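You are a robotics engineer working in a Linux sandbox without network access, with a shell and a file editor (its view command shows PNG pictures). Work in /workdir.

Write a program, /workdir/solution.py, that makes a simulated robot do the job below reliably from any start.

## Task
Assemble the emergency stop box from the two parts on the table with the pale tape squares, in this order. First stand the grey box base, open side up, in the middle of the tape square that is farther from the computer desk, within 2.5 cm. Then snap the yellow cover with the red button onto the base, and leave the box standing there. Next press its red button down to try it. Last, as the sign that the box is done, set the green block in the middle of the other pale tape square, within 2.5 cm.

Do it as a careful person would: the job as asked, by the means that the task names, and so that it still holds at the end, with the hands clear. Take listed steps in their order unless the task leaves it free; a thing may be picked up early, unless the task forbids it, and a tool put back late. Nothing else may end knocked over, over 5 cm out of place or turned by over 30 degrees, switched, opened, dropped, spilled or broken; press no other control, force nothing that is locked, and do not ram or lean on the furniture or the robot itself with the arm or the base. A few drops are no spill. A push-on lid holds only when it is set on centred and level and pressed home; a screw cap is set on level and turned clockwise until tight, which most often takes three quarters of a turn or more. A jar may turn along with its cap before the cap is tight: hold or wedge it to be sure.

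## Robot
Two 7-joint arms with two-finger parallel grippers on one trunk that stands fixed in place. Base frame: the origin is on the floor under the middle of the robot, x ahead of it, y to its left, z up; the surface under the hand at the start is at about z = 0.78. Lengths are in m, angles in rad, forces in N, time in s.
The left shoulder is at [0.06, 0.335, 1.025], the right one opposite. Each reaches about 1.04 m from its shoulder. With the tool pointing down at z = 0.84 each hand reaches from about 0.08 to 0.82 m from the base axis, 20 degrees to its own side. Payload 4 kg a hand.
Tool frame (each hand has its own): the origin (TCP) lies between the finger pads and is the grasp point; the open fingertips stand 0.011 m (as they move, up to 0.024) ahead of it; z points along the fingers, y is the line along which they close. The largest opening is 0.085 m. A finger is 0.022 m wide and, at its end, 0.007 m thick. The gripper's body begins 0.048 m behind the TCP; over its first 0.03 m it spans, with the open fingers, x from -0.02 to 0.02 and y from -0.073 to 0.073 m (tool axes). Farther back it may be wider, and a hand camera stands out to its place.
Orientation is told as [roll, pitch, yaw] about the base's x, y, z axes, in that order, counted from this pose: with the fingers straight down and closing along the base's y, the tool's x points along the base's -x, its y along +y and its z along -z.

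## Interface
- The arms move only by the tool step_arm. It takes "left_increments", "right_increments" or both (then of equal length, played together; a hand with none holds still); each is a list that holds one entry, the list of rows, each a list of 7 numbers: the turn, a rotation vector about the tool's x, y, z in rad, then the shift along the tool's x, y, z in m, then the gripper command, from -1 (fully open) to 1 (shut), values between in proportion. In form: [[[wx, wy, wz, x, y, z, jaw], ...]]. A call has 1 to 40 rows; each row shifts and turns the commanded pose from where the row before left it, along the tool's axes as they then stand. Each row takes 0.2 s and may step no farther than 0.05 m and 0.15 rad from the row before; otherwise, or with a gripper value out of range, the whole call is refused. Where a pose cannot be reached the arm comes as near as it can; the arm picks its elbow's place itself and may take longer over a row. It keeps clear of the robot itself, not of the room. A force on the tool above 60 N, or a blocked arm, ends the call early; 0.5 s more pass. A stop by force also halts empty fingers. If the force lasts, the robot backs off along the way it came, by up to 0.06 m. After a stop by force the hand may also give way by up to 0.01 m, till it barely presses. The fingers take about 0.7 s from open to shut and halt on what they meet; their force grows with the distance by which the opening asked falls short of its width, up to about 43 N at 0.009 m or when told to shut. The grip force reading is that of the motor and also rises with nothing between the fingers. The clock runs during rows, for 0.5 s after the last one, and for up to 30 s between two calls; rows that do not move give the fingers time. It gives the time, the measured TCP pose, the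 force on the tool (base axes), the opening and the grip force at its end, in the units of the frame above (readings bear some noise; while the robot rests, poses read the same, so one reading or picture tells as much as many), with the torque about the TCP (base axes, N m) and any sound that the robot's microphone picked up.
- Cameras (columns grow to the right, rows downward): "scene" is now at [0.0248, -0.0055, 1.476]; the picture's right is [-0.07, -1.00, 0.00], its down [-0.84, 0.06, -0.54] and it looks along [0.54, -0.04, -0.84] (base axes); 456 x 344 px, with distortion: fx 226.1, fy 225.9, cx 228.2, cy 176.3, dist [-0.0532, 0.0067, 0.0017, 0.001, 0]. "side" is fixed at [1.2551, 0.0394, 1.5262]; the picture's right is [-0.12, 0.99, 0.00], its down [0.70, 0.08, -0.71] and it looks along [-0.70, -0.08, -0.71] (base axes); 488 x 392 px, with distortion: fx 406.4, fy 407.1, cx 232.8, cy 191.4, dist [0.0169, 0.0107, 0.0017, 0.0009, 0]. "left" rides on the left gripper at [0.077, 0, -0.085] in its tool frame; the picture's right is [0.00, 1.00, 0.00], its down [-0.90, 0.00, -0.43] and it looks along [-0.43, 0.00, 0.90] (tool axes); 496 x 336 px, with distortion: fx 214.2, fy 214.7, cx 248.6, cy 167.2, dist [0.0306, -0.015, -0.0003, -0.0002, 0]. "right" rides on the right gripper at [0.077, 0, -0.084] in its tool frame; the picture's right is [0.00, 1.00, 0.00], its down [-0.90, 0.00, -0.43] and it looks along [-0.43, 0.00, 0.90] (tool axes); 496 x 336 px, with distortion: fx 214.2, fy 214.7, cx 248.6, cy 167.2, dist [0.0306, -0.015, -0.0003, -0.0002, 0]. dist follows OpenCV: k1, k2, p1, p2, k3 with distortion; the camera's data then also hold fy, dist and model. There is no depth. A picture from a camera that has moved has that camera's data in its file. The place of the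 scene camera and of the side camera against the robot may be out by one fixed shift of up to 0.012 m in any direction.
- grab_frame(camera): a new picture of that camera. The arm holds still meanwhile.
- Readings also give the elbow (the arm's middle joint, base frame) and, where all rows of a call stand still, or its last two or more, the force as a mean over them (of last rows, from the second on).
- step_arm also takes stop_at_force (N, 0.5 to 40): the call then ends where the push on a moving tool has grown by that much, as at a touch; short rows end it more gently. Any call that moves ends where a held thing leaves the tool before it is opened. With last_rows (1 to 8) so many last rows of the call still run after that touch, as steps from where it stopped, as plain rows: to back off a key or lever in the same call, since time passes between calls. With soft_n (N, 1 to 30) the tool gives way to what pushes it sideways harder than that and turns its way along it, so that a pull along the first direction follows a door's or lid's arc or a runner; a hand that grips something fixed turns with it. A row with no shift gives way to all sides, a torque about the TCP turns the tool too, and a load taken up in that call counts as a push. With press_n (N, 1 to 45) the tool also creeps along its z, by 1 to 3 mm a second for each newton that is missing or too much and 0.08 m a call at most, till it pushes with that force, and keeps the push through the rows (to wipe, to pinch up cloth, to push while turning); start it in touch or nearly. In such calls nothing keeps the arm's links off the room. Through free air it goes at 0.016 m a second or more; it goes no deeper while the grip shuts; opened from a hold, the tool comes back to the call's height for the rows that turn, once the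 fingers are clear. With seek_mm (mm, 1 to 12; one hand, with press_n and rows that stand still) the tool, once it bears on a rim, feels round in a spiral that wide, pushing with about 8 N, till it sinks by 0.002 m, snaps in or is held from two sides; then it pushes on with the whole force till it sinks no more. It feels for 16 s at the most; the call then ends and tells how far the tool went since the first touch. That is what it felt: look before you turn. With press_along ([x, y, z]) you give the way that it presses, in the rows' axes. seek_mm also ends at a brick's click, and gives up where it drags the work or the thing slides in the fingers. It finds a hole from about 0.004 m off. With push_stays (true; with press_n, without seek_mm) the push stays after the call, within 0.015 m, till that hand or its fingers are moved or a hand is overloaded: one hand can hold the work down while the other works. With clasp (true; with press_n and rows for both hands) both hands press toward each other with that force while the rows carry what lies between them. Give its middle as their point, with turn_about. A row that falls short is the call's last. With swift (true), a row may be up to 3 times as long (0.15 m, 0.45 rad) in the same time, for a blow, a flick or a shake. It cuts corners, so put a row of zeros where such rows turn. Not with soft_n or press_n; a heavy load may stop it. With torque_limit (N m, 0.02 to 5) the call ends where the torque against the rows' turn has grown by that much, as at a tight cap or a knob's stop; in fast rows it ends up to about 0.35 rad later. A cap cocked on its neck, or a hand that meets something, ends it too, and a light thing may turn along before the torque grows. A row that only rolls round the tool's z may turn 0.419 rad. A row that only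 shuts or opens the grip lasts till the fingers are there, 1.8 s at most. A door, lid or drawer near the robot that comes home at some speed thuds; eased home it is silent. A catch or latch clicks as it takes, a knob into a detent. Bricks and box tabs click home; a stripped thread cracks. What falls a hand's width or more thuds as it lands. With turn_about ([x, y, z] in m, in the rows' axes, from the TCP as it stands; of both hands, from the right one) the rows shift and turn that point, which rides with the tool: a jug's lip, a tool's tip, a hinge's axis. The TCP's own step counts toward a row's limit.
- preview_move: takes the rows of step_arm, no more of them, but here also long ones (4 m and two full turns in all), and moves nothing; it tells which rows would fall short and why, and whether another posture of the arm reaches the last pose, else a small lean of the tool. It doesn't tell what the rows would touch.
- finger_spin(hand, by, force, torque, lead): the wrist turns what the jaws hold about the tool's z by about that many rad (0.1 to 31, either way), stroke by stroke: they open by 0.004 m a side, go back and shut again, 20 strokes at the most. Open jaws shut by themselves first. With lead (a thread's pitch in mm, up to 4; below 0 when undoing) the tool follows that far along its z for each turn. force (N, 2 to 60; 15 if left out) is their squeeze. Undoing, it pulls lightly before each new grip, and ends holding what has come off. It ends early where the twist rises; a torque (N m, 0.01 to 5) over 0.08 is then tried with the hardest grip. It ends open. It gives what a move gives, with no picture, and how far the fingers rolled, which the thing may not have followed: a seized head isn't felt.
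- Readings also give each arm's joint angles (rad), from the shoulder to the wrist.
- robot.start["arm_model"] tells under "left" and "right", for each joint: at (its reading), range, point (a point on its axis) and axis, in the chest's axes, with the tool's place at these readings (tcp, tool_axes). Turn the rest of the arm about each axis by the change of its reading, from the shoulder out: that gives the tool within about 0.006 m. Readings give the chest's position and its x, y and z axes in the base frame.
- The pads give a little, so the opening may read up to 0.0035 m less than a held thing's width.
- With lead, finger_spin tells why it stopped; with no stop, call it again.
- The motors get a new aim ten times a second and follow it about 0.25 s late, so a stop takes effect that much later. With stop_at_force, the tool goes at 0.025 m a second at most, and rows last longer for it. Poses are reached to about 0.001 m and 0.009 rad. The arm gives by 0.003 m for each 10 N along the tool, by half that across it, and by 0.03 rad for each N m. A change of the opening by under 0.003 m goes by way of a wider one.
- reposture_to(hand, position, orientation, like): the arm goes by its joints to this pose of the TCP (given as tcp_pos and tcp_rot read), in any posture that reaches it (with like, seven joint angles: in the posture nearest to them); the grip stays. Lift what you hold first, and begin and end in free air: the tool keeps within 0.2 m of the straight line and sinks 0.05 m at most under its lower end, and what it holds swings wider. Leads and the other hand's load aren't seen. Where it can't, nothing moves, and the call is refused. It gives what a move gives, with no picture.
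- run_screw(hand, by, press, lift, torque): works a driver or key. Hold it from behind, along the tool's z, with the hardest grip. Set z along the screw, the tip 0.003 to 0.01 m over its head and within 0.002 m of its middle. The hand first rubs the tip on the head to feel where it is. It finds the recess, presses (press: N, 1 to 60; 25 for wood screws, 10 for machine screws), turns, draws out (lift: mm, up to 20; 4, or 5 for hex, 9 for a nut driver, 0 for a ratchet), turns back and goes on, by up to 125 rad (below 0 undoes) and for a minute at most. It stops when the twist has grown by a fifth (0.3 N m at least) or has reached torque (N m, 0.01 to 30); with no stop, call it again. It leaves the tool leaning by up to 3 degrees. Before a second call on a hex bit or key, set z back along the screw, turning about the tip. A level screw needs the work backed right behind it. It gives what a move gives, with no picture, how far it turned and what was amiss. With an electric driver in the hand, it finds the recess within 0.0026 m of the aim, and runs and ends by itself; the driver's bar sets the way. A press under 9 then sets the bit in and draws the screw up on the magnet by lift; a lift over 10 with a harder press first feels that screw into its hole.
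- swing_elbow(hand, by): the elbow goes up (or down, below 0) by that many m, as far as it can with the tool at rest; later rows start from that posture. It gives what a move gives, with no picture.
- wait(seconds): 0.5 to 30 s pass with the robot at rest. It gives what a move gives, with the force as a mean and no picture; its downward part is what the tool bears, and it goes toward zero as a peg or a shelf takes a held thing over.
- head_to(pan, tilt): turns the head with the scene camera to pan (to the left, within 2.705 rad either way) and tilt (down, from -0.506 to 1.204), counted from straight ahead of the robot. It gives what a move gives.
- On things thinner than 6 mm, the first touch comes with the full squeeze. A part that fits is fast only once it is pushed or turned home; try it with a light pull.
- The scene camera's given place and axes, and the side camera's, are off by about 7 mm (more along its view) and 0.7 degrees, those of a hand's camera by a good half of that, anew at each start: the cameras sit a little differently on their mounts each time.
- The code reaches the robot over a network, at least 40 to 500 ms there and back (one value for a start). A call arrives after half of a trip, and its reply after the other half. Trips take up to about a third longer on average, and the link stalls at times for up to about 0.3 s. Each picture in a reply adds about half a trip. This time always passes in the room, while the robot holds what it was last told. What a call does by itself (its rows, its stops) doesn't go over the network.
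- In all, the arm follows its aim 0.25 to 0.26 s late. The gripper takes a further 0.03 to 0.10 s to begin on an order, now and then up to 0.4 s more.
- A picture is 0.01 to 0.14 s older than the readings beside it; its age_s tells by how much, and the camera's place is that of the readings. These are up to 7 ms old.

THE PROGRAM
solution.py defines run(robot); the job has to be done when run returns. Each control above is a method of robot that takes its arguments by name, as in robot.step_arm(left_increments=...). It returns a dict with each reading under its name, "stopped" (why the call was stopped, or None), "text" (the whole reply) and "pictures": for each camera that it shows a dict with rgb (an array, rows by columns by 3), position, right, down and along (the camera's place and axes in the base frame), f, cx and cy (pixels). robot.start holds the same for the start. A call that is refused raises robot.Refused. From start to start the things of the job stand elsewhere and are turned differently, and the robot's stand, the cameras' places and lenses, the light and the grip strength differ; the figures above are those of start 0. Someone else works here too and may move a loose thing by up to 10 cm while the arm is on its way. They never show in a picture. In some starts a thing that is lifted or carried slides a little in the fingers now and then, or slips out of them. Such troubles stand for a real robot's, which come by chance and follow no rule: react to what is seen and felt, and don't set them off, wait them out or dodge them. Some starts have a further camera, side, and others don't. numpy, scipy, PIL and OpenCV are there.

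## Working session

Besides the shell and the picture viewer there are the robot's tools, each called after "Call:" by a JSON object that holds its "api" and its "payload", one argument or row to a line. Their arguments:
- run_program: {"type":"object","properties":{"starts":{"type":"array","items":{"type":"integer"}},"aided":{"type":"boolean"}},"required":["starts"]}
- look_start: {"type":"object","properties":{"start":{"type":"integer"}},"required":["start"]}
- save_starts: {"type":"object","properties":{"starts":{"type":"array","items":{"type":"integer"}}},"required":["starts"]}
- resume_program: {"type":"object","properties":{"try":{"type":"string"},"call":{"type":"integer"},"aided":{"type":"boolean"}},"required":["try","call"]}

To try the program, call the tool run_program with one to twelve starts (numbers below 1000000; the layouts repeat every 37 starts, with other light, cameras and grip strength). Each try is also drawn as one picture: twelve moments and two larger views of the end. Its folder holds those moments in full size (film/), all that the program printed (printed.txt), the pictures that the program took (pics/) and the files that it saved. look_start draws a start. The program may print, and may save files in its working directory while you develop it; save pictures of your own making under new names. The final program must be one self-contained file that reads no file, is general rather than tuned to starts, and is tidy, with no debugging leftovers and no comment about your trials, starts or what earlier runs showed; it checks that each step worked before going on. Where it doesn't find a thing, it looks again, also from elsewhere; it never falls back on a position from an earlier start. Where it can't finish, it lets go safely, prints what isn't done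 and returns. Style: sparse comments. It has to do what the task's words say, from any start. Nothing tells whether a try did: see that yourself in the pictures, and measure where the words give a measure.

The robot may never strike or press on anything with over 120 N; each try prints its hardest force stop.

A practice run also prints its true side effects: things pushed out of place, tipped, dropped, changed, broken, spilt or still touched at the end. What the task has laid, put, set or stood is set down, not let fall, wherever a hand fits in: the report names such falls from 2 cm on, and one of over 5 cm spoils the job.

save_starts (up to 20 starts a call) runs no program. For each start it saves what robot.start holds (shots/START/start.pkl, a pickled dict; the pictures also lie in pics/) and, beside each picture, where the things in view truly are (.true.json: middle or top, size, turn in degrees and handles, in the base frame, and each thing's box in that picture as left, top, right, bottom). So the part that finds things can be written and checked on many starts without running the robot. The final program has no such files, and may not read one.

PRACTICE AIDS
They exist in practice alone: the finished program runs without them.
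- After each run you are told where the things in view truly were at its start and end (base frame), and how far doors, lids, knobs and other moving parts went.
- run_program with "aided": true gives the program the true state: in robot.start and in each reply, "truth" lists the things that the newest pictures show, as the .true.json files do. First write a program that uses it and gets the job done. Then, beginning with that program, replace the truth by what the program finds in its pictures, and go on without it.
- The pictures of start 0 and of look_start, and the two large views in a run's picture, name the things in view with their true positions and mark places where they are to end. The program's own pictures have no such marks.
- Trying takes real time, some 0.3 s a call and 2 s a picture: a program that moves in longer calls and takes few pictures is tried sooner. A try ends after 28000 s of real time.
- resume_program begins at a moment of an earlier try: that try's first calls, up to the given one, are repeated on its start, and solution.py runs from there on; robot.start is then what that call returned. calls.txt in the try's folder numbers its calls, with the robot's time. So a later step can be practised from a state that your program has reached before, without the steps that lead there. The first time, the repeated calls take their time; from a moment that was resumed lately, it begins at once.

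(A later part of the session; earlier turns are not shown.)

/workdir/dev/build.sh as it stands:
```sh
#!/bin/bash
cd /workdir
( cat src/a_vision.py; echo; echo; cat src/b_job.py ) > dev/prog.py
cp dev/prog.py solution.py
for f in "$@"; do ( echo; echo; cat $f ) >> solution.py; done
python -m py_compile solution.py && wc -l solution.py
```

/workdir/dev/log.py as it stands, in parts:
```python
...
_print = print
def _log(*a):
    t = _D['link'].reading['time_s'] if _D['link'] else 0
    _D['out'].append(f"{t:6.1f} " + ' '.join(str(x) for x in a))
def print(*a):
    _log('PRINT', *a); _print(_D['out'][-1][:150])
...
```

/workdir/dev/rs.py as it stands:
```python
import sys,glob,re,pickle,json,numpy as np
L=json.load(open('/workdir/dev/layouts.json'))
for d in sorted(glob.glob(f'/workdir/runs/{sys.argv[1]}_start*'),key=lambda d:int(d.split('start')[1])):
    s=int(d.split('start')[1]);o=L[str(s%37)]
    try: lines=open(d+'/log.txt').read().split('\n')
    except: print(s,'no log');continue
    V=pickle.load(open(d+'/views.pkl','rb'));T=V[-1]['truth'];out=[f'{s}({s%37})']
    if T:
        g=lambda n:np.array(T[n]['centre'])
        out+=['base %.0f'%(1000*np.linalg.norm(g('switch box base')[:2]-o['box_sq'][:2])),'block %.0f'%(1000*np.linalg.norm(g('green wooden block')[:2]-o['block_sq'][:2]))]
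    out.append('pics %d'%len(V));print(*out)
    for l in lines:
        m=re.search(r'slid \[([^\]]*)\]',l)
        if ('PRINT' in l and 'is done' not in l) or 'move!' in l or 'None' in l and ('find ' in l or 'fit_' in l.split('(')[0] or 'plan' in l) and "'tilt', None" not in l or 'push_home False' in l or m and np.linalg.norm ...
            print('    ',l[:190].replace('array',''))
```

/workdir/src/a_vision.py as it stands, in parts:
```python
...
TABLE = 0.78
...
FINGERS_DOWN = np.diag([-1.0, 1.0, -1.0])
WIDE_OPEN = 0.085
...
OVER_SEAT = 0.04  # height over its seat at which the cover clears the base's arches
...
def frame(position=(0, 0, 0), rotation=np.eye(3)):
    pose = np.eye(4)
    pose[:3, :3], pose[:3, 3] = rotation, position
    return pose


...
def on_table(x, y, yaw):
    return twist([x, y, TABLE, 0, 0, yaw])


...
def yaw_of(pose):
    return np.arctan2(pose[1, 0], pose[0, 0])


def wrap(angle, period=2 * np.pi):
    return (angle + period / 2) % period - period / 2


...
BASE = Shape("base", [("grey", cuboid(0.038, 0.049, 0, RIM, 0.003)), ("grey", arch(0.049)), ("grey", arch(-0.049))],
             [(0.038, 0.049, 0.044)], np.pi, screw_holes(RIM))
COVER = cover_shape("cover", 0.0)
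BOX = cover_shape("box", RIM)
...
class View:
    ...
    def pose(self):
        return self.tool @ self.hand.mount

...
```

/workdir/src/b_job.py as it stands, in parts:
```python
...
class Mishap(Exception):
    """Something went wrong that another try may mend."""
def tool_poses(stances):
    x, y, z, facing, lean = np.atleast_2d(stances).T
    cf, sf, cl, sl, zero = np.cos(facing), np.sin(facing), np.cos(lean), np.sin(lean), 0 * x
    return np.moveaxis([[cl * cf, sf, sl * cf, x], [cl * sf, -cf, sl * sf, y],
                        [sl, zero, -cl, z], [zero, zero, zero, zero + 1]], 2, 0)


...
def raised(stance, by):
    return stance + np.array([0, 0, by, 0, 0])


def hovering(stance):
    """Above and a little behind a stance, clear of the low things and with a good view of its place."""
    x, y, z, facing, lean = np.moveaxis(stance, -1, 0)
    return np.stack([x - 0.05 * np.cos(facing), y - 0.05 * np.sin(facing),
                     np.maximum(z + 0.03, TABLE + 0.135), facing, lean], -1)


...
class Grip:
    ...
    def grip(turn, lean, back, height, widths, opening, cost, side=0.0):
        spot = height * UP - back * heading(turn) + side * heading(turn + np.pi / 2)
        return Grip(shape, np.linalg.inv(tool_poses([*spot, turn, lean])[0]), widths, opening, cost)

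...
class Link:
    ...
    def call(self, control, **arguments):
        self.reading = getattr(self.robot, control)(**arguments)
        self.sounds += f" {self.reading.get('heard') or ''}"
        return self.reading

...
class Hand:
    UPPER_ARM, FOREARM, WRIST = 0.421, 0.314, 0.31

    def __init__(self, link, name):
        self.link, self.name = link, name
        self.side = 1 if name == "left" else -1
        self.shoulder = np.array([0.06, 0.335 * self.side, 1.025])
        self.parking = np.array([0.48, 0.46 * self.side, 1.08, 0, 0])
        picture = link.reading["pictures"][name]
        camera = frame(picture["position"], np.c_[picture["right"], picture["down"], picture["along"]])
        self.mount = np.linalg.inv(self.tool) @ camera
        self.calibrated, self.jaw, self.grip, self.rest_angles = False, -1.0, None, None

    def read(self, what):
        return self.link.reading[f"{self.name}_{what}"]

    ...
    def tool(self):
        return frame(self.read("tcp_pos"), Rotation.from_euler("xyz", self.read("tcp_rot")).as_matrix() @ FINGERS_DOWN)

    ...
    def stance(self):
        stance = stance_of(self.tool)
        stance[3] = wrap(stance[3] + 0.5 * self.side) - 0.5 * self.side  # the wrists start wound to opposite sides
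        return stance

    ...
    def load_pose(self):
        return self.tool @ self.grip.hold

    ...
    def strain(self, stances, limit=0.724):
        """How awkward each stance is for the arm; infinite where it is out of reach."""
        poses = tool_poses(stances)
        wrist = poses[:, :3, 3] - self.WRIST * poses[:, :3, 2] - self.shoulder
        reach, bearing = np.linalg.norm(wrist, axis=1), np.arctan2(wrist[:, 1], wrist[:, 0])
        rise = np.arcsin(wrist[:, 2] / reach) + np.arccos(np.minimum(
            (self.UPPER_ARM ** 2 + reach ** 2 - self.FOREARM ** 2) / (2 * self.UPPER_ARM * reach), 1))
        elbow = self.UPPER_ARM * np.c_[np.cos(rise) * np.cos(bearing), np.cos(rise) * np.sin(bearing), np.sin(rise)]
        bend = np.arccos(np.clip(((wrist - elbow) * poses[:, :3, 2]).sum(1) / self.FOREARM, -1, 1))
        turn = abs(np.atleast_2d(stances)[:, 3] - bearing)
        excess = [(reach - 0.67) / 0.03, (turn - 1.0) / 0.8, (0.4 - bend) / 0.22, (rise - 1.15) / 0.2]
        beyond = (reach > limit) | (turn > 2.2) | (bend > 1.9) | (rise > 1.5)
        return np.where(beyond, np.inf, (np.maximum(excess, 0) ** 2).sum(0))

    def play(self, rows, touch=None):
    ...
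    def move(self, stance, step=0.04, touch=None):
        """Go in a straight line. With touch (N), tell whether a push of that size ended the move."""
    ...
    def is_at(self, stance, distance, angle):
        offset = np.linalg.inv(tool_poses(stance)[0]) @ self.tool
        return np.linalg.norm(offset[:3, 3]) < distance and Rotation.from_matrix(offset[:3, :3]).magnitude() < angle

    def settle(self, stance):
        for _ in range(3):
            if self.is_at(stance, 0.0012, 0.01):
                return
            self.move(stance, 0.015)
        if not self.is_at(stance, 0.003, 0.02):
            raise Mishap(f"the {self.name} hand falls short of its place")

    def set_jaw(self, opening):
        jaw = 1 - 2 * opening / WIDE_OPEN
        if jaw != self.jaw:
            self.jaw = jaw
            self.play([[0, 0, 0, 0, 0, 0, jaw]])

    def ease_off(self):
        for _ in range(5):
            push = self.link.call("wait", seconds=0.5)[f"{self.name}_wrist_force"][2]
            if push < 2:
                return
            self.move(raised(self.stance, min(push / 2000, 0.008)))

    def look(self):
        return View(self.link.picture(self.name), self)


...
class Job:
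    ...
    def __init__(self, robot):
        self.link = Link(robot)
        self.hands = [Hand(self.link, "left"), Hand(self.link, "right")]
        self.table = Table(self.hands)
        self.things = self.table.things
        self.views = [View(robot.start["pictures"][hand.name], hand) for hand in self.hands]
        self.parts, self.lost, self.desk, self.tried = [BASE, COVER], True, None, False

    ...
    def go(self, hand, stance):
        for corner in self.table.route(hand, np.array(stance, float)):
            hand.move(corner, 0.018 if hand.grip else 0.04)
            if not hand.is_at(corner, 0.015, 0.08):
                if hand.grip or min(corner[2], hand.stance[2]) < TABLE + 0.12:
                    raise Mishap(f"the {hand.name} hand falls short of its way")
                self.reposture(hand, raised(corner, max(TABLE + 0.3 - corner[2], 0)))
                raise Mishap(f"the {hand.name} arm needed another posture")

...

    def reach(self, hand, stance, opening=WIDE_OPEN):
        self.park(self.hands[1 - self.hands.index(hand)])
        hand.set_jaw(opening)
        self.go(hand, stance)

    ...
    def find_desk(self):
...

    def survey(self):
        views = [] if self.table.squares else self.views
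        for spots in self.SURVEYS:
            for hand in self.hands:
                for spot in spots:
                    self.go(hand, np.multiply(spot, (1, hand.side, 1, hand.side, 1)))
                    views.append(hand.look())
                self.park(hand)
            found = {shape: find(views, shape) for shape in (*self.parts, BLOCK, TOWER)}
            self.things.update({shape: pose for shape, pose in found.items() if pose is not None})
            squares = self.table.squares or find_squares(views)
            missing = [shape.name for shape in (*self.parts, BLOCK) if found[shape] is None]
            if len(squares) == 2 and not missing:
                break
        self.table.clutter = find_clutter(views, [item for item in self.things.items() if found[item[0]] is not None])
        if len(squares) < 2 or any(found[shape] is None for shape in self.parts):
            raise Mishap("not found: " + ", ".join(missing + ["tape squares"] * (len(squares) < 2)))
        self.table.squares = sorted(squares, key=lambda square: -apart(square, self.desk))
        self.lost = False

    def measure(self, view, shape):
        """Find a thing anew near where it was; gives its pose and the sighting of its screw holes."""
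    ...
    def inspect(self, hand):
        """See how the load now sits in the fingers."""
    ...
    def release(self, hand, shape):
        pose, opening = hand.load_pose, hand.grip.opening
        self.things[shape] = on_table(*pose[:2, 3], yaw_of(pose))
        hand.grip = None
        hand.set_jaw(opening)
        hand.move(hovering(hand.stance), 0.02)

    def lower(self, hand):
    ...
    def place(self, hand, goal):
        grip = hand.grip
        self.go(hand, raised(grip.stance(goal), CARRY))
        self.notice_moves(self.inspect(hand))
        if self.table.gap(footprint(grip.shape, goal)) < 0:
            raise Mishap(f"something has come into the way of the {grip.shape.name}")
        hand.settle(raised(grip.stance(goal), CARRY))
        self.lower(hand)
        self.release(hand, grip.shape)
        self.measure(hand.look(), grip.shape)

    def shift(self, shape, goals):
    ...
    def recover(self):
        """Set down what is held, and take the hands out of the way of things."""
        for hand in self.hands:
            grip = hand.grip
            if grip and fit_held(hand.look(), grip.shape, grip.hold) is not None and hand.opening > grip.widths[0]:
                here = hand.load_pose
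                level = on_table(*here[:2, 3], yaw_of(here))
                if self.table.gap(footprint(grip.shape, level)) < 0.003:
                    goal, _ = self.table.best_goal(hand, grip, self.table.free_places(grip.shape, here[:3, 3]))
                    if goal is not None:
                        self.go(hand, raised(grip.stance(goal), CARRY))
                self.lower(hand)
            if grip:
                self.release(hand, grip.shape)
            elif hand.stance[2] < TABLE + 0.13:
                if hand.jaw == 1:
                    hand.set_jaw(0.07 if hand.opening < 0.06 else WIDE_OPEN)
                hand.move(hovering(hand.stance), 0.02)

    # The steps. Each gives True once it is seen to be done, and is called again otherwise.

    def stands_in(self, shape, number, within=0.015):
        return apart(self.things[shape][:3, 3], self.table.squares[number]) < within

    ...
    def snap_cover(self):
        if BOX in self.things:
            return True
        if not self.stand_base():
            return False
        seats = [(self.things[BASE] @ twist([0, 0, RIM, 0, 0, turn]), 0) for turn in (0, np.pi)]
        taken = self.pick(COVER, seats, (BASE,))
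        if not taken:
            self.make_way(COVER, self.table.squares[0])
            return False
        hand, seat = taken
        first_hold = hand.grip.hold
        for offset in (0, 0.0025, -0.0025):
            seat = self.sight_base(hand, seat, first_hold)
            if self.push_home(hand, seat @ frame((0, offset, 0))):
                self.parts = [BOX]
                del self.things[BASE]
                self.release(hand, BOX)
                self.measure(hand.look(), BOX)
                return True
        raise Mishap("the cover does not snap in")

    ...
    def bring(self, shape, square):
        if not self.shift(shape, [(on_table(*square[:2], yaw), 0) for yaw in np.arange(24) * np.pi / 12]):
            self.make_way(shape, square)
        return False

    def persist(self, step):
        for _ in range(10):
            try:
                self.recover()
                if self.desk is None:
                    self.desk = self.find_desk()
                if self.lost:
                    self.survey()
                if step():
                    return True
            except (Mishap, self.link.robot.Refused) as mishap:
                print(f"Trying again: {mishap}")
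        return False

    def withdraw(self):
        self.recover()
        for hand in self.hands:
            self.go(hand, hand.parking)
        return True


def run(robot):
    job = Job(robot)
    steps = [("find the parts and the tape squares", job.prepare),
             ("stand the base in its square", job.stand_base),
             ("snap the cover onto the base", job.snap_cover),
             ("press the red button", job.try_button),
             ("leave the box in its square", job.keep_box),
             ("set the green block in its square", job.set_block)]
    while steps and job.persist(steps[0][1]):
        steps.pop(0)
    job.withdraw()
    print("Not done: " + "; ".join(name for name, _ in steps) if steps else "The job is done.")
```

```bash
cd /workdir; python3 dev/rs.py 013; for s in 38 39; do echo == $s; grep -n -v "park\|route" runs/013_start$s/log.txt | sed 's/array//g; s/np.float64//g' | awk 'NR>22 && NR<62' | cut -c1-210; done
```

```text
38(1) base 4 block 1 pics 33
      108.2    move! right [ 0.721 -0.205  0.823 -0.394  0.497] 0.0063 stopped in row 10 (right hand): the held thing left the tool; the commanded pose is now the measured one
      108.2 PRINT Trying again: stopped in row 10 (right hand): the held thing left the tool; the commanded pose is now the measured one
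      109.5 fit_held base #12 None
      141.6 PRINT Trying again: the base has left its square
39(2) base 11 block 5 pics 28
      103.6 PRINT Trying again: the fingers met something on their way to the base
      133.2 fit_held base #14 slid [-17.9   0.4   8.3] [ 0.008 -0.007 -0.011] (([-0.3, -0.7, -0.5]), 'tilt', 0, [0.82, -0.107, 0.802]) 0.67
      133.2 PRINT Trying again: the base is not held as it should be
      135.6 fit_held base #15 slid [-17.9   0.4   8.3] [ 0.008 -0.007 -0.011] (([-0.3, -0.6, -0.4]), 'tilt', 0, [0.82, -0.107, 0.802]) 0.68
41(4) base 3 block 1 pics 34
      102.5    move! left [ 0.726  0.006  0.823 -0.027  0.703] 0.0171 stopped in row 21 (left hand): the held thing left the tool; the commanded pose is now the measured one
      102.5 PRINT Trying again: stopped in row 21 (left hand): the held thing left the tool; the commanded pose is now the measured one
      103.6 fit_held base #12 None
      187.9 fit_held cover #20 slid [ 3.5 -0.  25.5] [ 0.     0.013 -0.   ] (([0.8, 4.1, 6.1]), 'tilt', 0, [0.754, 0.05, 0.803]) 0.67
      187.9 PRINT Trying again: the cover has slid in the fingers
42(5) base 4 block 1 pics 28
       95.8 PRINT Trying again: the fingers met something on their way to the base
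44(7) base 4 block 2 pics 27
46(9) base 6 block 2 pics 29
      113.1 PRINT Trying again: the base is not between the fingers
47(10) base 4 block 0 pics 29
       96.0 PRINT Trying again: the fingers met something on their way to the base
48(11) base 129 block 105 pics 40
       59.3 PRINT Trying again: the left arm needed another posture
      119.7 PRINT Trying again: the left hand falls short of its way
      145.6 PRINT Trying again: the left hand falls short of its way
      168.9 PRINT Trying again: the left hand falls short of its way
      195.8 PRINT Trying again: the left hand falls short of its way
      220.8 PRINT Trying again: the left hand falls short of its way
      245.2 PRINT Trying again: the left hand falls short of its way
      268.4 PRINT Trying again: the left hand falls short of its way
      292.9 PRINT Trying again: the left hand falls short of its way
      315.5 PRINT Trying again: the left hand falls short of its way
      339.3 PRINT Trying again: the left hand falls short of its way
      352.2 PRINT Not done: stand the base in its square; snap the cover onto the base; press the red button; leave the box in its square; set the green block in its square
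49(12) base 17 block 1 pics 26
      105.6 fit_held base #12 slid [-20.  -0.  25.] [0. 0. 0.] (([  5.5, -11. ,  -3.1]), 'tilt', 0, [0.821, -0.101, 0.802]) 0.57
      105.6 PRINT Trying again: the base is not held as it should be
      107.7 fit_held base #13 slid [-20.  -0.  27.] [0. 0. 0.] (([  6.4, -11.6,  -3.1]), 'tilt', 0, [0.821, -0.1, 0.802]) 0.59
51(14) base 2 block 4 pics 33
       86.8 PRINT Trying again: the fingers met something on their way to the base
      142.4 fit_held cover #18 slid [ 4.7  0.  22.8] [-0.001  0.004  0.002] (([ 0.2, -0.2, -0.3]), 'tilt', 0, [0.883, -0.231, 0.803]) 0.8
      142.4 PRINT Trying again: the cover has slid in the fingers
54(17) base 4 block 3 pics 26
55(18) base 5 block 2 pics 26
       22.6 PRINT Trying again: the left arm needed another posture
== 38
41:  74.9 set_jaw right 0.085 0.0853
43:  79.3 find cover #8 (([ 1. , -1.5, -0.3]), 'tilt', 0, [0.57, -0.27, 0.803]) 0.95
44:  79.3 fit_standing cover (([ 0.8, -1.6,  0.2]), 'tilt', 0, [0.57, -0.27, 0.803]) 4
46:  79.3 set_jaw right 0.085 0.0853
48:  83.9 find cover #9 (([ 1.5, -1. ,  1.1]), 'tilt', 0, [0.57, -0.27, 0.803]) 0.91
49:  83.9 fit_standing cover (([ 1.5, -1.1,  0.1]), 'tilt', 0, [0.57, -0.27, 0.803]) 4
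50:  83.9 fit_mount [-0.507  1.637 -3.695] 0.15
51:  83.9 find cover #9 (([0.5, 0. , 0. ]), 'tilt', 0, [0.57, -0.27, 0.803]) 0.94
52:  83.9 fit_standing cover (([ 0.2, -0.3,  0.1]), 'tilt', 0, [0.57, -0.27, 0.803]) 4
53:  83.9 find_squares [0.568 0.097 0.   ] [ 0.729 -0.209 -0.045]
54:  83.9 plan base right [ 0.616 -0.078  0.803 -0.279  0.5  ] [ 0.719 -0.206  0.803 -0.393  0.5  ] 0.0
56:  83.9 set_jaw right 0.085 0.0853
58:  91.4 find base #10 (([ 0.5,  0.5, -0. ]), 'tilt', 0, [0.626, -0.081, 0.802]) 0.96
59:  91.4 fit_standing base (([0.3, 0.2, 0.3]), 'tilt', 0, [0.626, -0.081, 0.802]) 4
60:  98.7    move right 3 False [ 0.617 -0.078  0.803 -0.277  0.501] err [ 0.    -0.     0.    -0.002  0.001] F [0.0, -0.6, -0.3] q [0.494, 0.824, -0.192, 1.628, 1.03, 0.614, -1.723] None
61: 100.0 preclose base #11 0.94
62: 102.2 set_jaw right 0 0.0761
64: [ 0.719 -0.206  0.821 -0.393  0.5  ]]
65: 108.2    move! right [ 0.721 -0.205  0.823 -0.394  0.497] 0.0063 stopped in row 10 (right hand): the held thing left the tool; the commanded pose is now the measured one
66: 108.2 PRINT Trying again: stopped in row 10 (right hand): the held thing left the tool; the commanded pose is now the measured one
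67: 109.5 fit_held base #12 None
68: 112.5 set_jaw right 0.085 0.0852
69: 114.5 plan cover left [ 0.57  -0.251  0.815 -1.568  0.6  ] [ 0.713 -0.202  0.834 -0.394  0.6  ] 0.7999999999999998
72: 117.4 set_jaw left 0.085 0.085
74: 123.2 find cover #13 (([0. , 0. , 0.8]), 'tilt', 0, [0.57, -0.27, 0.803]) 0.94
75: 123.2 fit_standing cover (([-0.2, -0. , -0.1]), 'tilt', 0, [0.57, -0.27, 0.803]) 4
76: 129.5    move left 3 False [ 0.57  -0.251  0.815 -1.578  0.6  ] err [ 0.     0.001 -0.    -0.005  0.   ] F [0.3, 0.1, -0.8] q [0.572, 1.115, -0.25, 0.953, -0.372, 0.747, 1.168] None
77: 130.8 preclose cover #14 0.83
78: 133.0 set_jaw left 0 0.0757
80: [ 0.72  -0.081  0.833 -0.394  0.6  ]]
81: 141.6 fit_held cover #15 slid [-2.2  0.2  2. ] [ 0.002 -0.068  0.002] (([-1.2,  0.4, -0.7]), 'tilt', 4, [0.738, -0.088, 0.818]) 0.79
82: 141.6 find base #15 (([0. , 1. , 0.3]), 'tilt', 0, [0.801, -0.16, 0.802]) 0.79
83: 141.6 fit_standing base (([-0.5,  0.3, -0.4]), 'tilt', 0, [0.801, -0.16, 0.802]) 4
84: 141.6 PRINT Trying again: the base has left its square
85: 144.1 fit_held cover #16 slid [ 0.  -0.1 -0. ] [0.001 0.001 0.001] (([-1.1,  0.4, -0.7]), 'tilt', 4, [0.738, -0.088, 0.818]) 0.79
87: [ 0.619  0.     0.835  0.001  0.668]]
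88: 150.9    move left 2.5 True [0.62  0.    0.817 0.001 0.67 ] err [ 0.     0.001  0.012 -0.     0.002] F [0.2, -0.1, -1.0] q [1.197, 0.944, 0.78, 1.71, -0.742, 0.192, -0.133] None
89: 152.2 lower 0.0004
90: 153.4 set_jaw left 0.085 0.0854
== 39
41:  75.5 set_jaw right 0.085 0.0849
43:  80.1 find cover #8 (([ 1.5, -0.5,  0.3]), 'tilt', 0, [0.67, -0.17, 0.803]) 0.96
44:  80.1 fit_standing cover (([ 1.3, -0.3,  0. ]), 'tilt', 0, [0.67, -0.17, 0.803]) 4
46:  80.1 set_jaw right 0.085 0.0849
48:  84.9 find cover #9 (([1.5, 0. , 0.8]), 'tilt', 0, [0.67, -0.17, 0.803]) 0.94
49:  84.9 fit_standing cover (([1.2, 0.5, 0.1]), 'tilt', 0, [0.67, -0.17, 0.803]) 4
50:  84.9 fit_mount [-0.757  0.678 -1.397] 0.09
51:  84.9 find cover #9 (([-0.5,  0. ,  0. ]), 'tilt', 0, [0.67, -0.17, 0.803]) 0.96
52:  84.9 fit_standing cover (([-0.2,  0.3,  0.2]), 'tilt', 0, [0.67, -0.17, 0.803]) 4
53:  84.9 find_squares [0.668 0.198 0.   ] [ 0.828 -0.109 -0.03 ]
54:  84.9 plan base left [ 0.6    0.1    0.803 -0.871  0.7  ] [ 0.818 -0.106  0.803 -0.262  0.7  ] 0.5999999999999999
57:  92.6 set_jaw left 0.085 0.0851
59:  97.2 find base #10 (([ 0.5, -0.5,  0.1]), 'tilt', 0, [0.606, 0.092, 0.802]) 0.96
60:  97.2 fit_standing base (([-0.1,  0.1,  0.1]), 'tilt', 0, [0.606, 0.092, 0.802]) 4
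61: 103.6    move left 3 True [ 0.595  0.108  0.822 -0.869  0.701] err [-0.005  0.008  0.019  0.002  0.001] F [0.2, -0.1, -0.4] q [-0.367, 0.916, -0.822, 1.96, -0.962, -0.154, 1.819] None
62: 103.6 PRINT Trying again: the fingers met something on their way to the base
63: 105.8 plan base left [ 0.599  0.1    0.803 -0.87   0.7  ] [ 0.818 -0.106  0.803 -0.262  0.7  ] 0.5999999999999999
65: 105.8 set_jaw left 0.085 0.0851
67: 109.1 find base #11 (([ 0.5,  0. , -0.6]), 'tilt', 0, [0.586, 0.187, 0.802]) 0.65
68: 109.1 fit_standing base (([ 0. , -0.4, -0.5]), 'tilt', 0, [0.586, 0.187, 0.802]) 4
69: 109.1 plan base left [ 0.579  0.194  0.803 -0.83   0.7  ] [ 0.818 -0.106  0.803 -0.262  0.7  ] 0.5999999999999999
71: 109.1 set_jaw left 0.085 0.0851
73: 113.3 find base #12 (([ 0. , -0.5, -1.1]), 'tilt', 0, [0.586, 0.187, 0.802]) 0.95
74: 113.3 fit_standing base (([-0.5, -0.2, -0.5]), 'tilt', 0, [0.586, 0.187, 0.802]) 4
75: 120.1    move left 3 False [ 0.579  0.195  0.803 -0.83   0.696] err [ 0.001  0.001  0.    -0.    -0.004] F [0.8, 0.6, -0.5] q [-0.646, 1.018, -0.949, 2.051, -1.021, -0.218, 2.07] None
76: 121.4 preclose base #13 0.92
77: 123.8 set_jaw left 0 0.076
79: [ 0.818 -0.106  0.821 -0.262  0.7  ]]
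80: 133.2 fit_held base #14 slid [-17.9   0.4   8.3] [ 0.008 -0.007 -0.011] (([-0.3, -0.7, -0.5]), 'tilt', 0, [0.82, -0.107, 0.802]) 0.67
81: 133.2 PRINT Trying again: the base is not held as it should be
82: 135.6 fit_held base #15 slid [-17.9   0.4   8.3] [ 0.008 -0.007 -0.011] (([-0.3, -0.6, -0.4]), 'tilt', 0, [0.82, -0.107, 0.802]) 0.68
83: 137.8 set_jaw left 0.085 0.0849
84: 139.9 plan cover right [ 0.67  -0.189  0.815  1.573  0.5  ] [ 0.809 -0.104  0.834 -0.265  0.5  ] 0.0
86: 157.1 reposture left [-0.14, 0.305, 0.236, 1.389, -0.073, 1.454, 0.374]
88: 157.1 set_jaw right 0.085 0.0849
90: 162.6 find cover #16 (([ 0., -1.,  0.]), 'tilt', 0, [0.67, -0.17, 0.803]) 0.94
91: 162.6 fit_standing cover (([ 0.1, -0.3,  0.1]), 'tilt', 0, [0.67, -0.17, 0.803]) 4
92: 168.9    move right 3 False [ 0.669 -0.19   0.815  1.573  0.501] err [-0.001 -0.001  0.     0.001  0.001] F [0.5, 0.1, 0.3] q [-0.37, 1.138, -0.84, 1.164, 0.29, 0.998, 1.363] None
93: 170.2 preclose cover #17 0.82
```

```bash
cd /workdir; cat dev/mont.py; python3 - <<'E'
import pickle,numpy as np,cv2
ims=[]
for s,ids in ((38,(11,12,15)),(41,(11,12,13)),(39,(13,14,15)),(49,(11,12,13))):
    V=pickle.load(open(f'runs/013_start{s}/views.pkl','rb'))
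    ims.append(np.hstack([V[i]['picture']['rgb'] for i in ids]))
    for i in ids: print(s,i,V[i]['t'],V[i]['opening'],V[i]['truth']['switch box base']['centre'],V[i]['truth']['switch box base'].get('tilt'))
cv2.imwrite('dev/m1.png',np.vstack(ims)[...,::-1])
E
```

```text
import sys,cv2,numpy as np
def mont(files,out,cols=3,scale=1.0,labels=None):
    ims=[cv2.imread(f) if isinstance(f,str) else f for f in files]
    ims=[cv2.resize(i,None,fx=scale,fy=scale,interpolation=cv2.INTER_CUBIC) for i in ims]
    h=max(i.shape[0] for i in ims);w=max(i.shape[1] for i in ims)
    rows=(len(ims)+cols-1)//cols
    M=np.zeros((rows*h,cols*w,3),np.uint8)
    for k,i in enumerate(ims):
        r,c=divmod(k,cols);M[r*h:r*h+i.shape[0],c*w:c*w+i.shape[1]]=i
        if labels: cv2.putText(M,str(labels[k]),(c*w+4,r*h+16),0,0.5,(255,0,255),1)
    cv2.imwrite(out,M)
if __name__=='__main__':
    mont(sys.argv[4:],sys.argv[1],int(sys.argv[2]),float(sys.argv[3]),[f[-28:] for f in sys.argv[4:]])
38 11 100.0 0.0853 [0.626, -0.081, 0.802] 0
38 12 109.5 0.0063 [0.713, -0.163, 0.802] 0
38 15 141.6 0.0757 [0.801, -0.16, 0.802] 0
41 11 93.7 0.0851 [0.558, 0.293, 0.802] 0
41 12 103.6 0.0171 [0.709, 0.012, 0.802] 0
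41 13 111.0 0.0849 [0.71, 0.012, 0.802] 0
39 13 121.4 0.0851 [0.586, 0.187, 0.802] 0
39 14 133.2 0.0673 [0.82, -0.107, 0.802] 0
39 15 135.6 0.0673 [0.82, -0.107, 0.802] 0
49 11 95.5 0.0853 [0.597, 0.052, 0.802] 0
49 12 105.6 0.0421 [0.821, -0.101, 0.802] 0
49 13 107.7 0.0421 [0.821, -0.1, 0.802] 0
```

View /workdir/dev/m1.png

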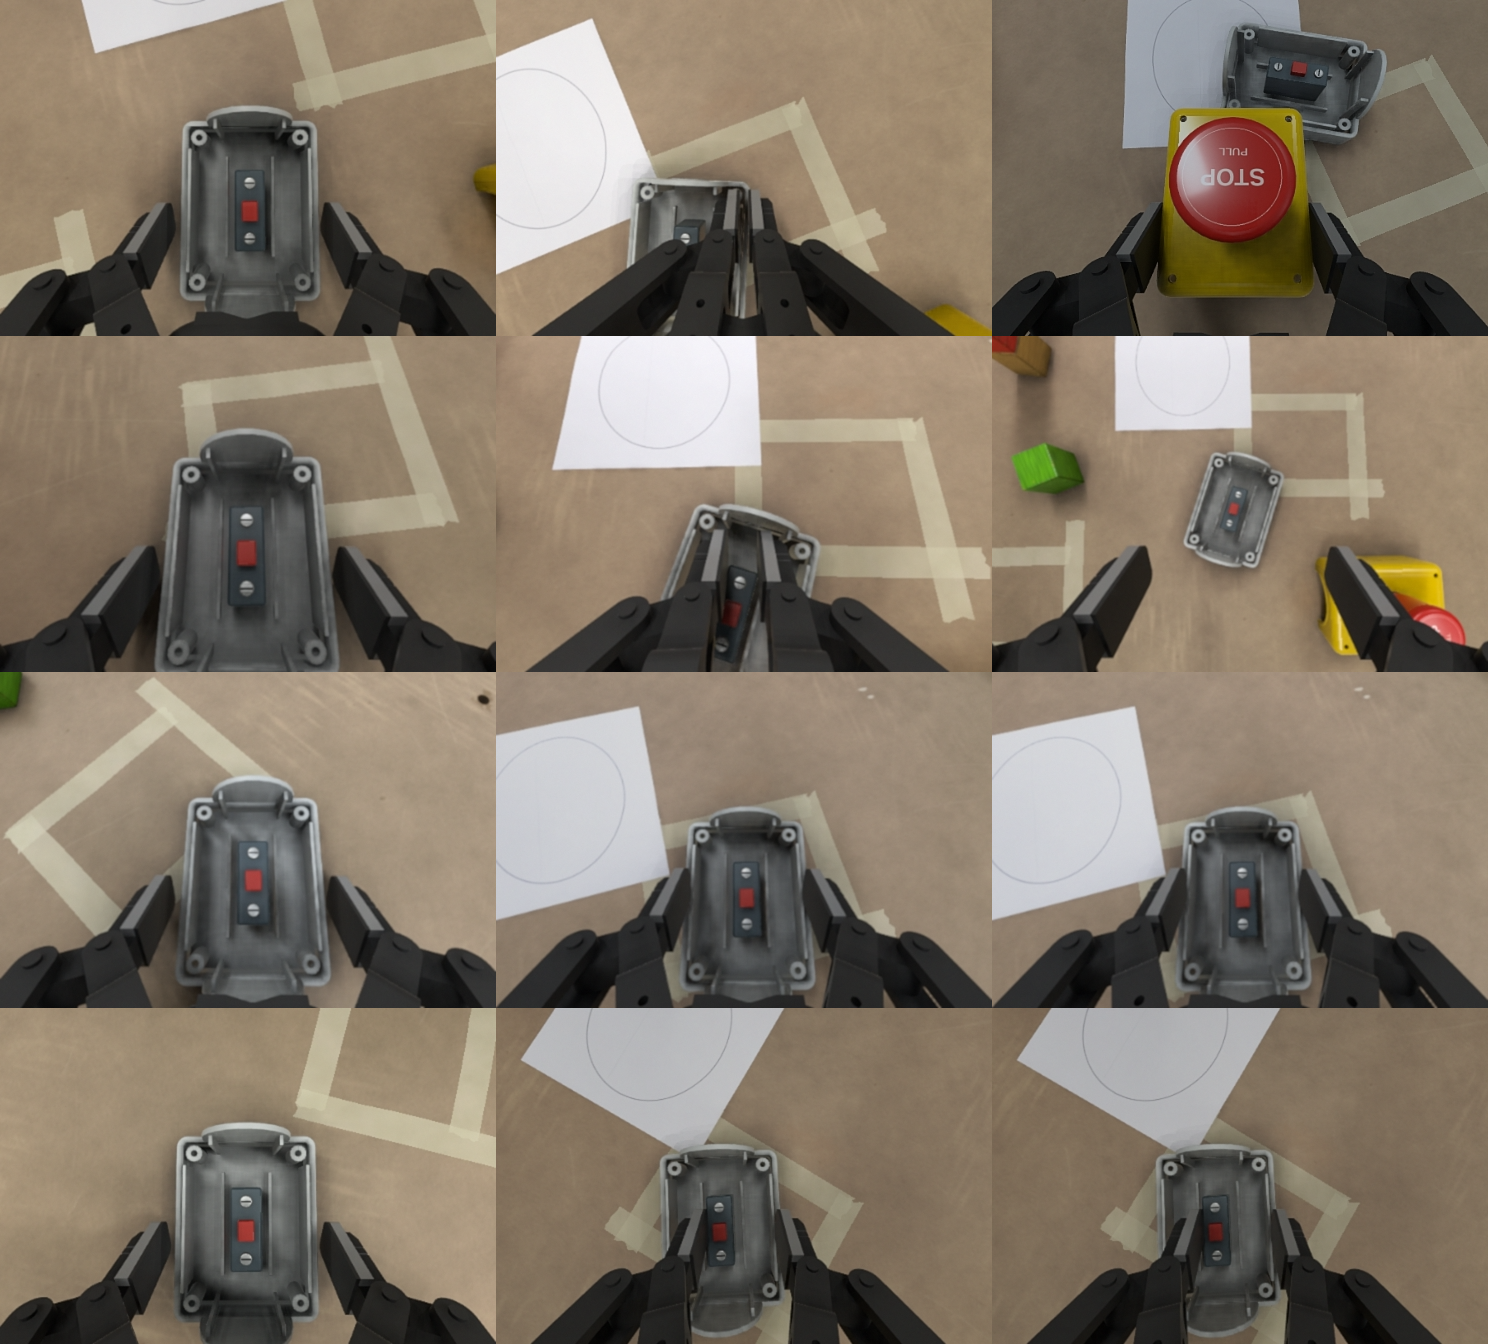

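```bash
cd /workdir; ls runs/013_start38 runs/013_start38/film; sed -n 60,95p runs/013_start38/calls.txt | tr '\n' ';'; python3 - <<'E'
import pickle,numpy as np,cv2
V=pickle.load(open(f'runs/013_start38/views.pkl','rb'))
for i in range(10,17): print(i,V[i]['t'],V[i]['truth']['switch box base'])
cv2.imwrite('dev/m1.png',np.hstack([V[i]['picture']['rgb'] for i in (13,14)])[...,::-1])
E
```

```text
runs/013_start38:
calls.txt
film
film.png
log.txt
pics
printed.txt
solution.py
views.pkl

runs/013_start38/film:
00_0s.png
01_16s.png
02_38s.png
03_69s.png
04_90s.png
05_113s.png
06_138s.png
07_164s.png
08_196s.png
09_232s.png
10_275s.png
11_311s.png
60 130.8 s wait;61 131.0 s grab_frame;62 133.0 s step_arm;63 134.6 s step_arm;64 138.2 s step_arm;65 140.3 s step_arm;66 141.6 s wait;67 141.8 s grab_frame;68 144.1 s wait;69 144.3 s grab_frame;70 146.0 s step_arm;71 148.4 s step_arm;72 150.9 s step_arm;73 152.2 s wait;74 153.4 s step_arm;75 155.3 s step_arm;76 159.6 s step_arm;77 162.6 s step_arm;78 163.8 s wait;79 164.1 s grab_frame;80 165.7 s step_arm;81 167.0 s step_arm;82 172.8 s step_arm;83 174.6 s step_arm;84 175.5 s step_arm;85 176.8 s wait;86 177.0 s grab_frame;87 179.0 s step_arm;88 180.5 s step_arm;89 181.5 s step_arm;90 184.9 s step_arm;91 186.2 s wait;92 186.4 s grab_frame;93 188.1 s step_arm;94 190.9 s step_arm;95 192.2 s wait;10 91.4 {'name': 'switch box base', 'centre': [0.626, -0.081, 0.802], 'size': [0.076, 0.098, 0.044], 'yaw': 74.0, 'tilt': 0, 'foot_top_z': [0.78, 0.824]}
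11 100.0 {'name': 'switch box base', 'centre': [0.626, -0.081, 0.802], 'size': [0.076, 0.098, 0.044], 'yaw': 74.0, 'tilt': 0, 'foot_top_z': [0.78, 0.824]}
12 109.5 {'name': 'switch box base', 'centre': [0.713, -0.163, 0.802], 'size': [0.076, 0.098, 0.044], 'yaw': 65.0, 'tilt': 0, 'foot_top_z': [0.78, 0.825]}
13 123.2 {'name': 'switch box base', 'centre': [0.712, -0.162, 0.802], 'size': [0.076, 0.098, 0.044], 'yaw': 65.0, 'tilt': 0, 'foot_top_z': [0.78, 0.825]}
14 130.8 {'name': 'switch box base', 'centre': [0.712, -0.162, 0.802], 'size': [0.076, 0.098, 0.044], 'yaw': 65.0, 'tilt': 0, 'foot_top_z': [0.78, 0.825]}
15 141.6 {'name': 'switch box base', 'centre': [0.801, -0.16, 0.802], 'size': [0.076, 0.098, 0.044], 'yaw': -33.0, 'tilt': 0, 'foot_top_z': [0.78, 0.825]}
16 144.1 {'name': 'switch box base', 'centre': [0.801, -0.16, 0.802], 'size': [0.076, 0.098, 0.044], 'yaw': -33.0, 'tilt': 0, 'foot_top_z': [0.78, 0.825]}
```

```bash
cd /workdir; cp -r src src_v1; python3 - <<'E'
import re
p='src/b_job.py'; s=open(p).read()
def rep(a,b):
    global s
    assert s.count(a)==1,(s.count(a),a)
    s=s.replace(a,b)
rep('''    UPPER_ARM, FOREARM, WRIST = 0.421, 0.314, 0.31
''','''    UPPER_ARM, FOREARM, WRIST = 0.421, 0.314, 0.31
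    ELBOW_UP = [-0.2, 0.3, 0.1, 1.4, 0.0, 1.45, 0.33]
''')
rep("self.calibrated, self.jaw, self.grip, self.rest_angles = False, -1.0, None, None","self.calibrated, self.jaw, self.grip, self.missed = False, -1.0, None, []")
rep('''        stance[3] = wrap(stance[3] + 0.5 * self.side) - 0.5 * self.side  # the wrists start wound to opposite sides
''','''        winding = -0.3 * self.side * self.read("joint angles")[6]
        stance[3] = wrap(stance[3] - winding) + winding
''')
rep('''        return np.where(beyond, np.inf, (np.maximum(excess, 0) ** 2).sum(0))
''','''        missed = sum(np.linalg.norm((np.atleast_2d(stances) - stance) / (0.06, 0.06, 0.06, 0.4, 0.15), axis=1) < 1
                     for stance in self.missed)
        return np.where(beyond, np.inf, (np.maximum(excess, 0) ** 2).sum(0) + 3 * missed)
''')
rep('''        if not self.is_at(stance, 0.003, 0.02):
            raise Mishap(f"the {self.name} hand falls short of its place")
''','''        self.confirm(stance, 0.003, 0.02)

    def confirm(self, stance, distance, angle):
        if not self.is_at(stance, distance, angle):
            self.missed.append(stance)
            self.cramped = True
            raise Mishap(f"the {self.name} hand falls short of its place")
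''')
rep("self.calibrated, self.jaw, self.grip, self.missed = False, -1.0, None, []","self.calibrated, self.jaw, self.grip = False, -1.0, None\n        self.cramped, self.missed = False, []")
rep('''    def ease_off(self):''','''    def draw_back(self, opening):
        self.set_jaw(min(opening, WIDE_OPEN))
        clear = hovering(self.stance)
        self.move(raised(self.stance, 0.025), 0.015)
        self.move(clear, 0.025)
        self.set_jaw(WIDE_OPEN)

    def ease_off(self):''')
rep("self.parts, self.lost, self.desk, self.tried = [BASE, COVER], True, None, False","self.parts, self.lost, self.desk = [BASE, COVER], True, None")
a=s.index("            if not hand.is_at(corner, 0.015, 0.08):"); b=s.index("    def reach(self")
s=s[:a]+'''            hand.confirm(corner, 0.015, 0.08)

    def park(self, hand):
        if not hand.cramped and not hand.is_at(hand.parking, 0.02, 0.1):
            self.go(hand, hand.parking)
        if hand.cramped or abs(np.subtract(hand.read("joint angles"), hand.ELBOW_UP)).max() > 1:
            hand.move(raised(hand.stance, max(TABLE + 0.3 - hand.stance[2], 0)))
            hand.cramped, tool = False, tool_poses(hand.parking)[0]
            self.link.call("reposture_to", hand=hand.name, position=tool[:3, 3].tolist(), like=hand.ELBOW_UP,
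                           orientation=Rotation.from_matrix(tool[:3, :3] @ FINGERS_DOWN).as_euler("xyz").tolist())

'''+s[b:]
rep('''    def survey(self):
''','''    def survey(self):
        if self.desk is None:
            self.desk = self.find_desk()
''')
rep('''        pose, opening = hand.load_pose, hand.grip.opening
        self.things[shape] = on_table(*pose[:2, 3], yaw_of(pose))
        hand.grip = None
        hand.set_jaw(opening)
        hand.move(hovering(hand.stance), 0.02)
''','''        pose, hand.grip = hand.load_pose, None
        self.things[shape] = on_table(*pose[:2, 3], yaw_of(pose))
        hand.draw_back(hand.opening + 0.022)
        self.measure(hand.look(), shape)
''')
rep('''        self.release(hand, grip.shape)
        self.measure(hand.look(), grip.shape)
''','''        self.release(hand, grip.shape)
''')
rep('''                self.release(hand, BOX)
                self.measure(hand.look(), BOX)
''','''                self.release(hand, BOX)
''')
rep('''            elif hand.stance[2] < TABLE + 0.13:
                if hand.jaw == 1:
                    hand.set_jaw(0.07 if hand.opening < 0.06 else WIDE_OPEN)
                hand.move(hovering(hand.stance), 0.02)
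''','''            elif hand.stance[2] < TABLE + 0.125:
                hand.draw_back(hand.opening + 0.022)
            if hand.cramped:
                self.park(hand)
''')
rep("within=0.015):","within=0.012):")
a=s.index("    def persist(self, step):"); b=s.index("def run(robot)")
s=s[:a]+'''    def withdraw(self):
        for hand in self.hands:
            self.park(hand)
        return True

    def persist(self, step):
        for _ in range(10):
            try:
                self.recover()
                if self.lost and step != self.withdraw:
                    self.survey()
                if step():
                    return True
            except (Mishap, self.link.robot.Refused) as mishap:
                print(f"Trying again: {mishap}")
        return False


'''+s[b:]
rep('''    job.withdraw()
''','''    job.persist(job.withdraw)
''')
open(p,'w').write(s)
E
sed -i "/_wrap(Job, 'reposture'/d" dev/log.py
cat > dev/fault.py <<'E'
# dev only: faults chosen by the layout's start pose hash, see FAULTS
import os
FAULT = None
def _drop(hand, speed=None):
    _log('FAULT drop', hand.name, hand.load_pose[:3, 3])
    hand.link.call('step_arm', **{f'{hand.name}_increments': [[[0, 0, 0, 0, 0, 0, -1.0]] * 4 + [[0, 0, 0, 0, 0, 0, 1.0]] * 5]})
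_fired = []
_ph = Job.push_home
def _push_home(self, hand, seat):
    if FAULT and FAULT[0] == 'cover' and not _fired:
        _fired.append(1)
        _, dx, dy, dz = FAULT
        hand.move(raised(hand.stance, TABLE + 0.046 - hand.load_pose[2, 3]), 0.012)
        hand.move(raised(hand.grip.stance(seat), OVER_SEAT), 0.015)
        hand.move(hand.grip.stance(seat @ frame((dx, dy, dz))), 0.005)
        _drop(hand)
        self.inspect(hand)
    return _ph(self, hand, seat)
Job.push_home = _push_home
_grips = grips
_picked = []
def grips(shape, sides_only=False):
    g = _grips(shape, sides_only)
    if FAULT and FAULT[0] == 'arch' and shape is BASE and BASE not in _picked:
        return [x for x in g if x.opening < 0.05]
    return g
_pick = Job.pick
def _pk(self, shape, goals, onto=()):
    global grips
    if FAULT and FAULT[0] == 'button' and shape is COVER and COVER not in _picked:
        if onto: return None
        keep = grips; grips = lambda s, o=False: [x for x in keep(s, o) if x.opening < 0.08]
        try: r = _pick(self, shape, goals, onto)
        finally: grips = keep
    else:
        r = _pick(self, shape, goals, onto)
    if r:
        _picked.append(shape)
        if FAULT and FAULT[0] == 'drop' and FAULT[1] == shape.name and not _fired:
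            _fired.append(1); r[0].move(r[0].stance + [0.02, 0, 0, 0, 0], 0.015); _drop(r[0])
    return r
Job.pick = _pk
_kb = Job.keep_box
def _keep(self):
    if FAULT and FAULT[0] == 'box' and not _fired:
        _fired.append(1); self.bring(BOX, self.table.squares[0] + [-0.05, 0.03, 0])
    return _kb(self)
Job.keep_box = _keep
_run2 = run
def run(robot):
    global FAULT
    t = {x['name']: x for x in (robot.start['truth']['things'] if isinstance(robot.start['truth'], dict) else robot.start['truth'])}
    c = np.array(t['switch box cover']['centre'][:2]), np.array(t['switch box base']['centre'][:2])
    layout = min(_LAY, key=lambda k: np.abs(np.array(_LAY[k][0]) - c[0]).sum() + np.abs(np.array(_LAY[k][1]) - c[1]).sum())
    FAULT = _FAULTS.get(int(layout))
    _log('layout', layout, FAULT); _print('layout', layout, FAULT)
    _run2(robot)
E
python3 -c "
import json;L=json.load(open('dev/layouts.json'));print(L['0']);
for k in L: print(k,L[k]['box_sq'],L[k]['block_sq'],end=' | ')"
```

```text
{'base': [0.518, -0.04, -148.0], 'cover': [0.57, -0.27, 0], 'block': [0.899, 0.188, -136.0], 'box_sq': [0.731, -0.213, 0.0], 'block_sq': [0.568, 0.095, 0], 'tower': [0.867, 0.18800000000000003, 0]}
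0 [0.731, -0.213, 0.0] [0.568, 0.095, 0] | 1 [0.731, -0.213, 0.0] [0.568, 0.095, 0] | 2 [0.831, -0.113, 0.0] [0.6679999999999999, 0.195, 0] | 3 [0.831, -0.113, 0.0] [0.6679999999999999, 0.195, 0] | 4 [0.781, -0.063, 0.0] [0.618, 0.245, 0] | 5 [0.831, -0.113, 0.0] [0.6679999999999999, 0.195, 0] | 6 [0.831, -0.113, 0.0] [0.6679999999999999, 0.195, 0] | 7 [0.781, -0.063, 0.0] [0.618, 0.245, 0] | 8 [0.781, -0.163, 0.0] [0.618, 0.145, 0] | 9 [0.781, -0.063, 0.0] [0.618, 0.245, 0] | 10 [0.831, -0.063, 0.0] [0.6679999999999999, 0.245, 0] | 11 [0.831, -0.063, 0.0] [0.6679999999999999, 0.245, 0] | 12 [0.831, -0.113, 0.0] [0.6679999999999999, 0.195, 0] | 13 [0.781, -0.113, 0.0] [0.618, 0.195, 0] | 14 [0.881, -0.113, 0.0] [0.718, 0.195, 0] | 15 [0.831, -0.063, 0.0] [0.6679999999999999, 0.245, 0] | 16 [0.831, -0.163, 0.0] [0.6679999999999999, 0.145, 0] | 17 [0.781, -0.163, 0.0] [0.618, 0.145, 0] | 18 [0.831, -0.163, 0.0] [0.6679999999999999, 0.145, 0] | 19 [0.831, -0.063, 0.0] [0.6679999999999999, 0.245, 0] | 20 [0.831, -0.163, 0.0] [0.6679999999999999, 0.145, 0] | 21 [0.831, -0.063, 0.0] [0.6679999999999999, 0.245, 0] | 22 [0.781, -0.113, 0.0] [0.618, 0.195, 0] | 23 [0.831, -0.163, 0.0] [0.6679999999999999, 0.145, 0] | 24 [0.831, -0.163, 0.0] [0.6679999999999999, 0.145, 0] | 25 [0.781, -0.063, 0.0] [0.618, 0.245, 0] | 26 [0.831, -0.063, 0.0] [0.6679999999999999, 0.245, 0] | 27 [0.781, -0.163, 0.0] [0.618, 0.145, 0] | 28 [0.831, -0.113, 0.0] [0.6679999999999999, 0.195, 0] | 29 [0.831, -0.113, 0.0] [0.6679999999999999, 0.195, 0] | 30 [0.831, -0.163, 0.0] [0.6679999999999999, 0.145, 0] | 31 [0.881, -0.163, 0.0] [0.718, 0.145, 0] | 32 [0.831, -0.113, 0.0] [0.6679999999999999, 0.195, 0] | 33 [0.831, -0.113, 0.0] [0.6679999999999999, 0.195, 0] | 34 [0.781, -0.163, 0.0] [0.618, 0.145, 0]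 | 35 [0.881, -0.113, 0.0] [0.718, 0.195, 0] | 36 [0.831, -0.163, 0.0] [0.6679999999999999, 0.145, 0] | 
```

```bash
cd /workdir; python3 - <<'E'
s=open('dev/fault.py').read()
a=s.index("    c = np.array(t['switch box cover']"); b=s.index("    FAULT = _FAULTS")
s=s[:a]+'''    names = {'switch box cover': 'cover', 'switch box base': 'base', 'green wooden block': 'block'}
    layout = min(_LAY, key=lambda k: sum(np.abs(np.array(_LAY[k][v][:2]) - t[n]['centre'][:2]).sum() for n, v in names.items() if n in t))
'''+s[b:]
open('dev/fault.py','w').write(s)
E
cat > dev/mkf.py <<'E'
import json,sys
L=json.load(open('/workdir/dev/layouts.json'))
open('/workdir/dev/faults_tab.py','w').write('_LAY = '+repr({k:{n:v[n] for n in ('base','cover','block')} for k,v in L.items()})+'\n_FAULTS = '+sys.argv[1]+'\n')
E
python3 dev/mkf.py "{0:('cover',0,0,0.04),3:('cover',0,0,0.014),6:('cover',0.008,0,0.04),7:('cover',0.025,0,0.038),8:('cover',-0.05,0,0.035),9:('cover',0.07,0,0.032),10:('arch',),13:('arch',),17:('button',),11:('drop','green block'),25:('drop','cover'),20:('box',)}"
dev/build.sh dev/log.py dev/faults_tab.py dev/fault.py
```

```text
1305 solution.py
```

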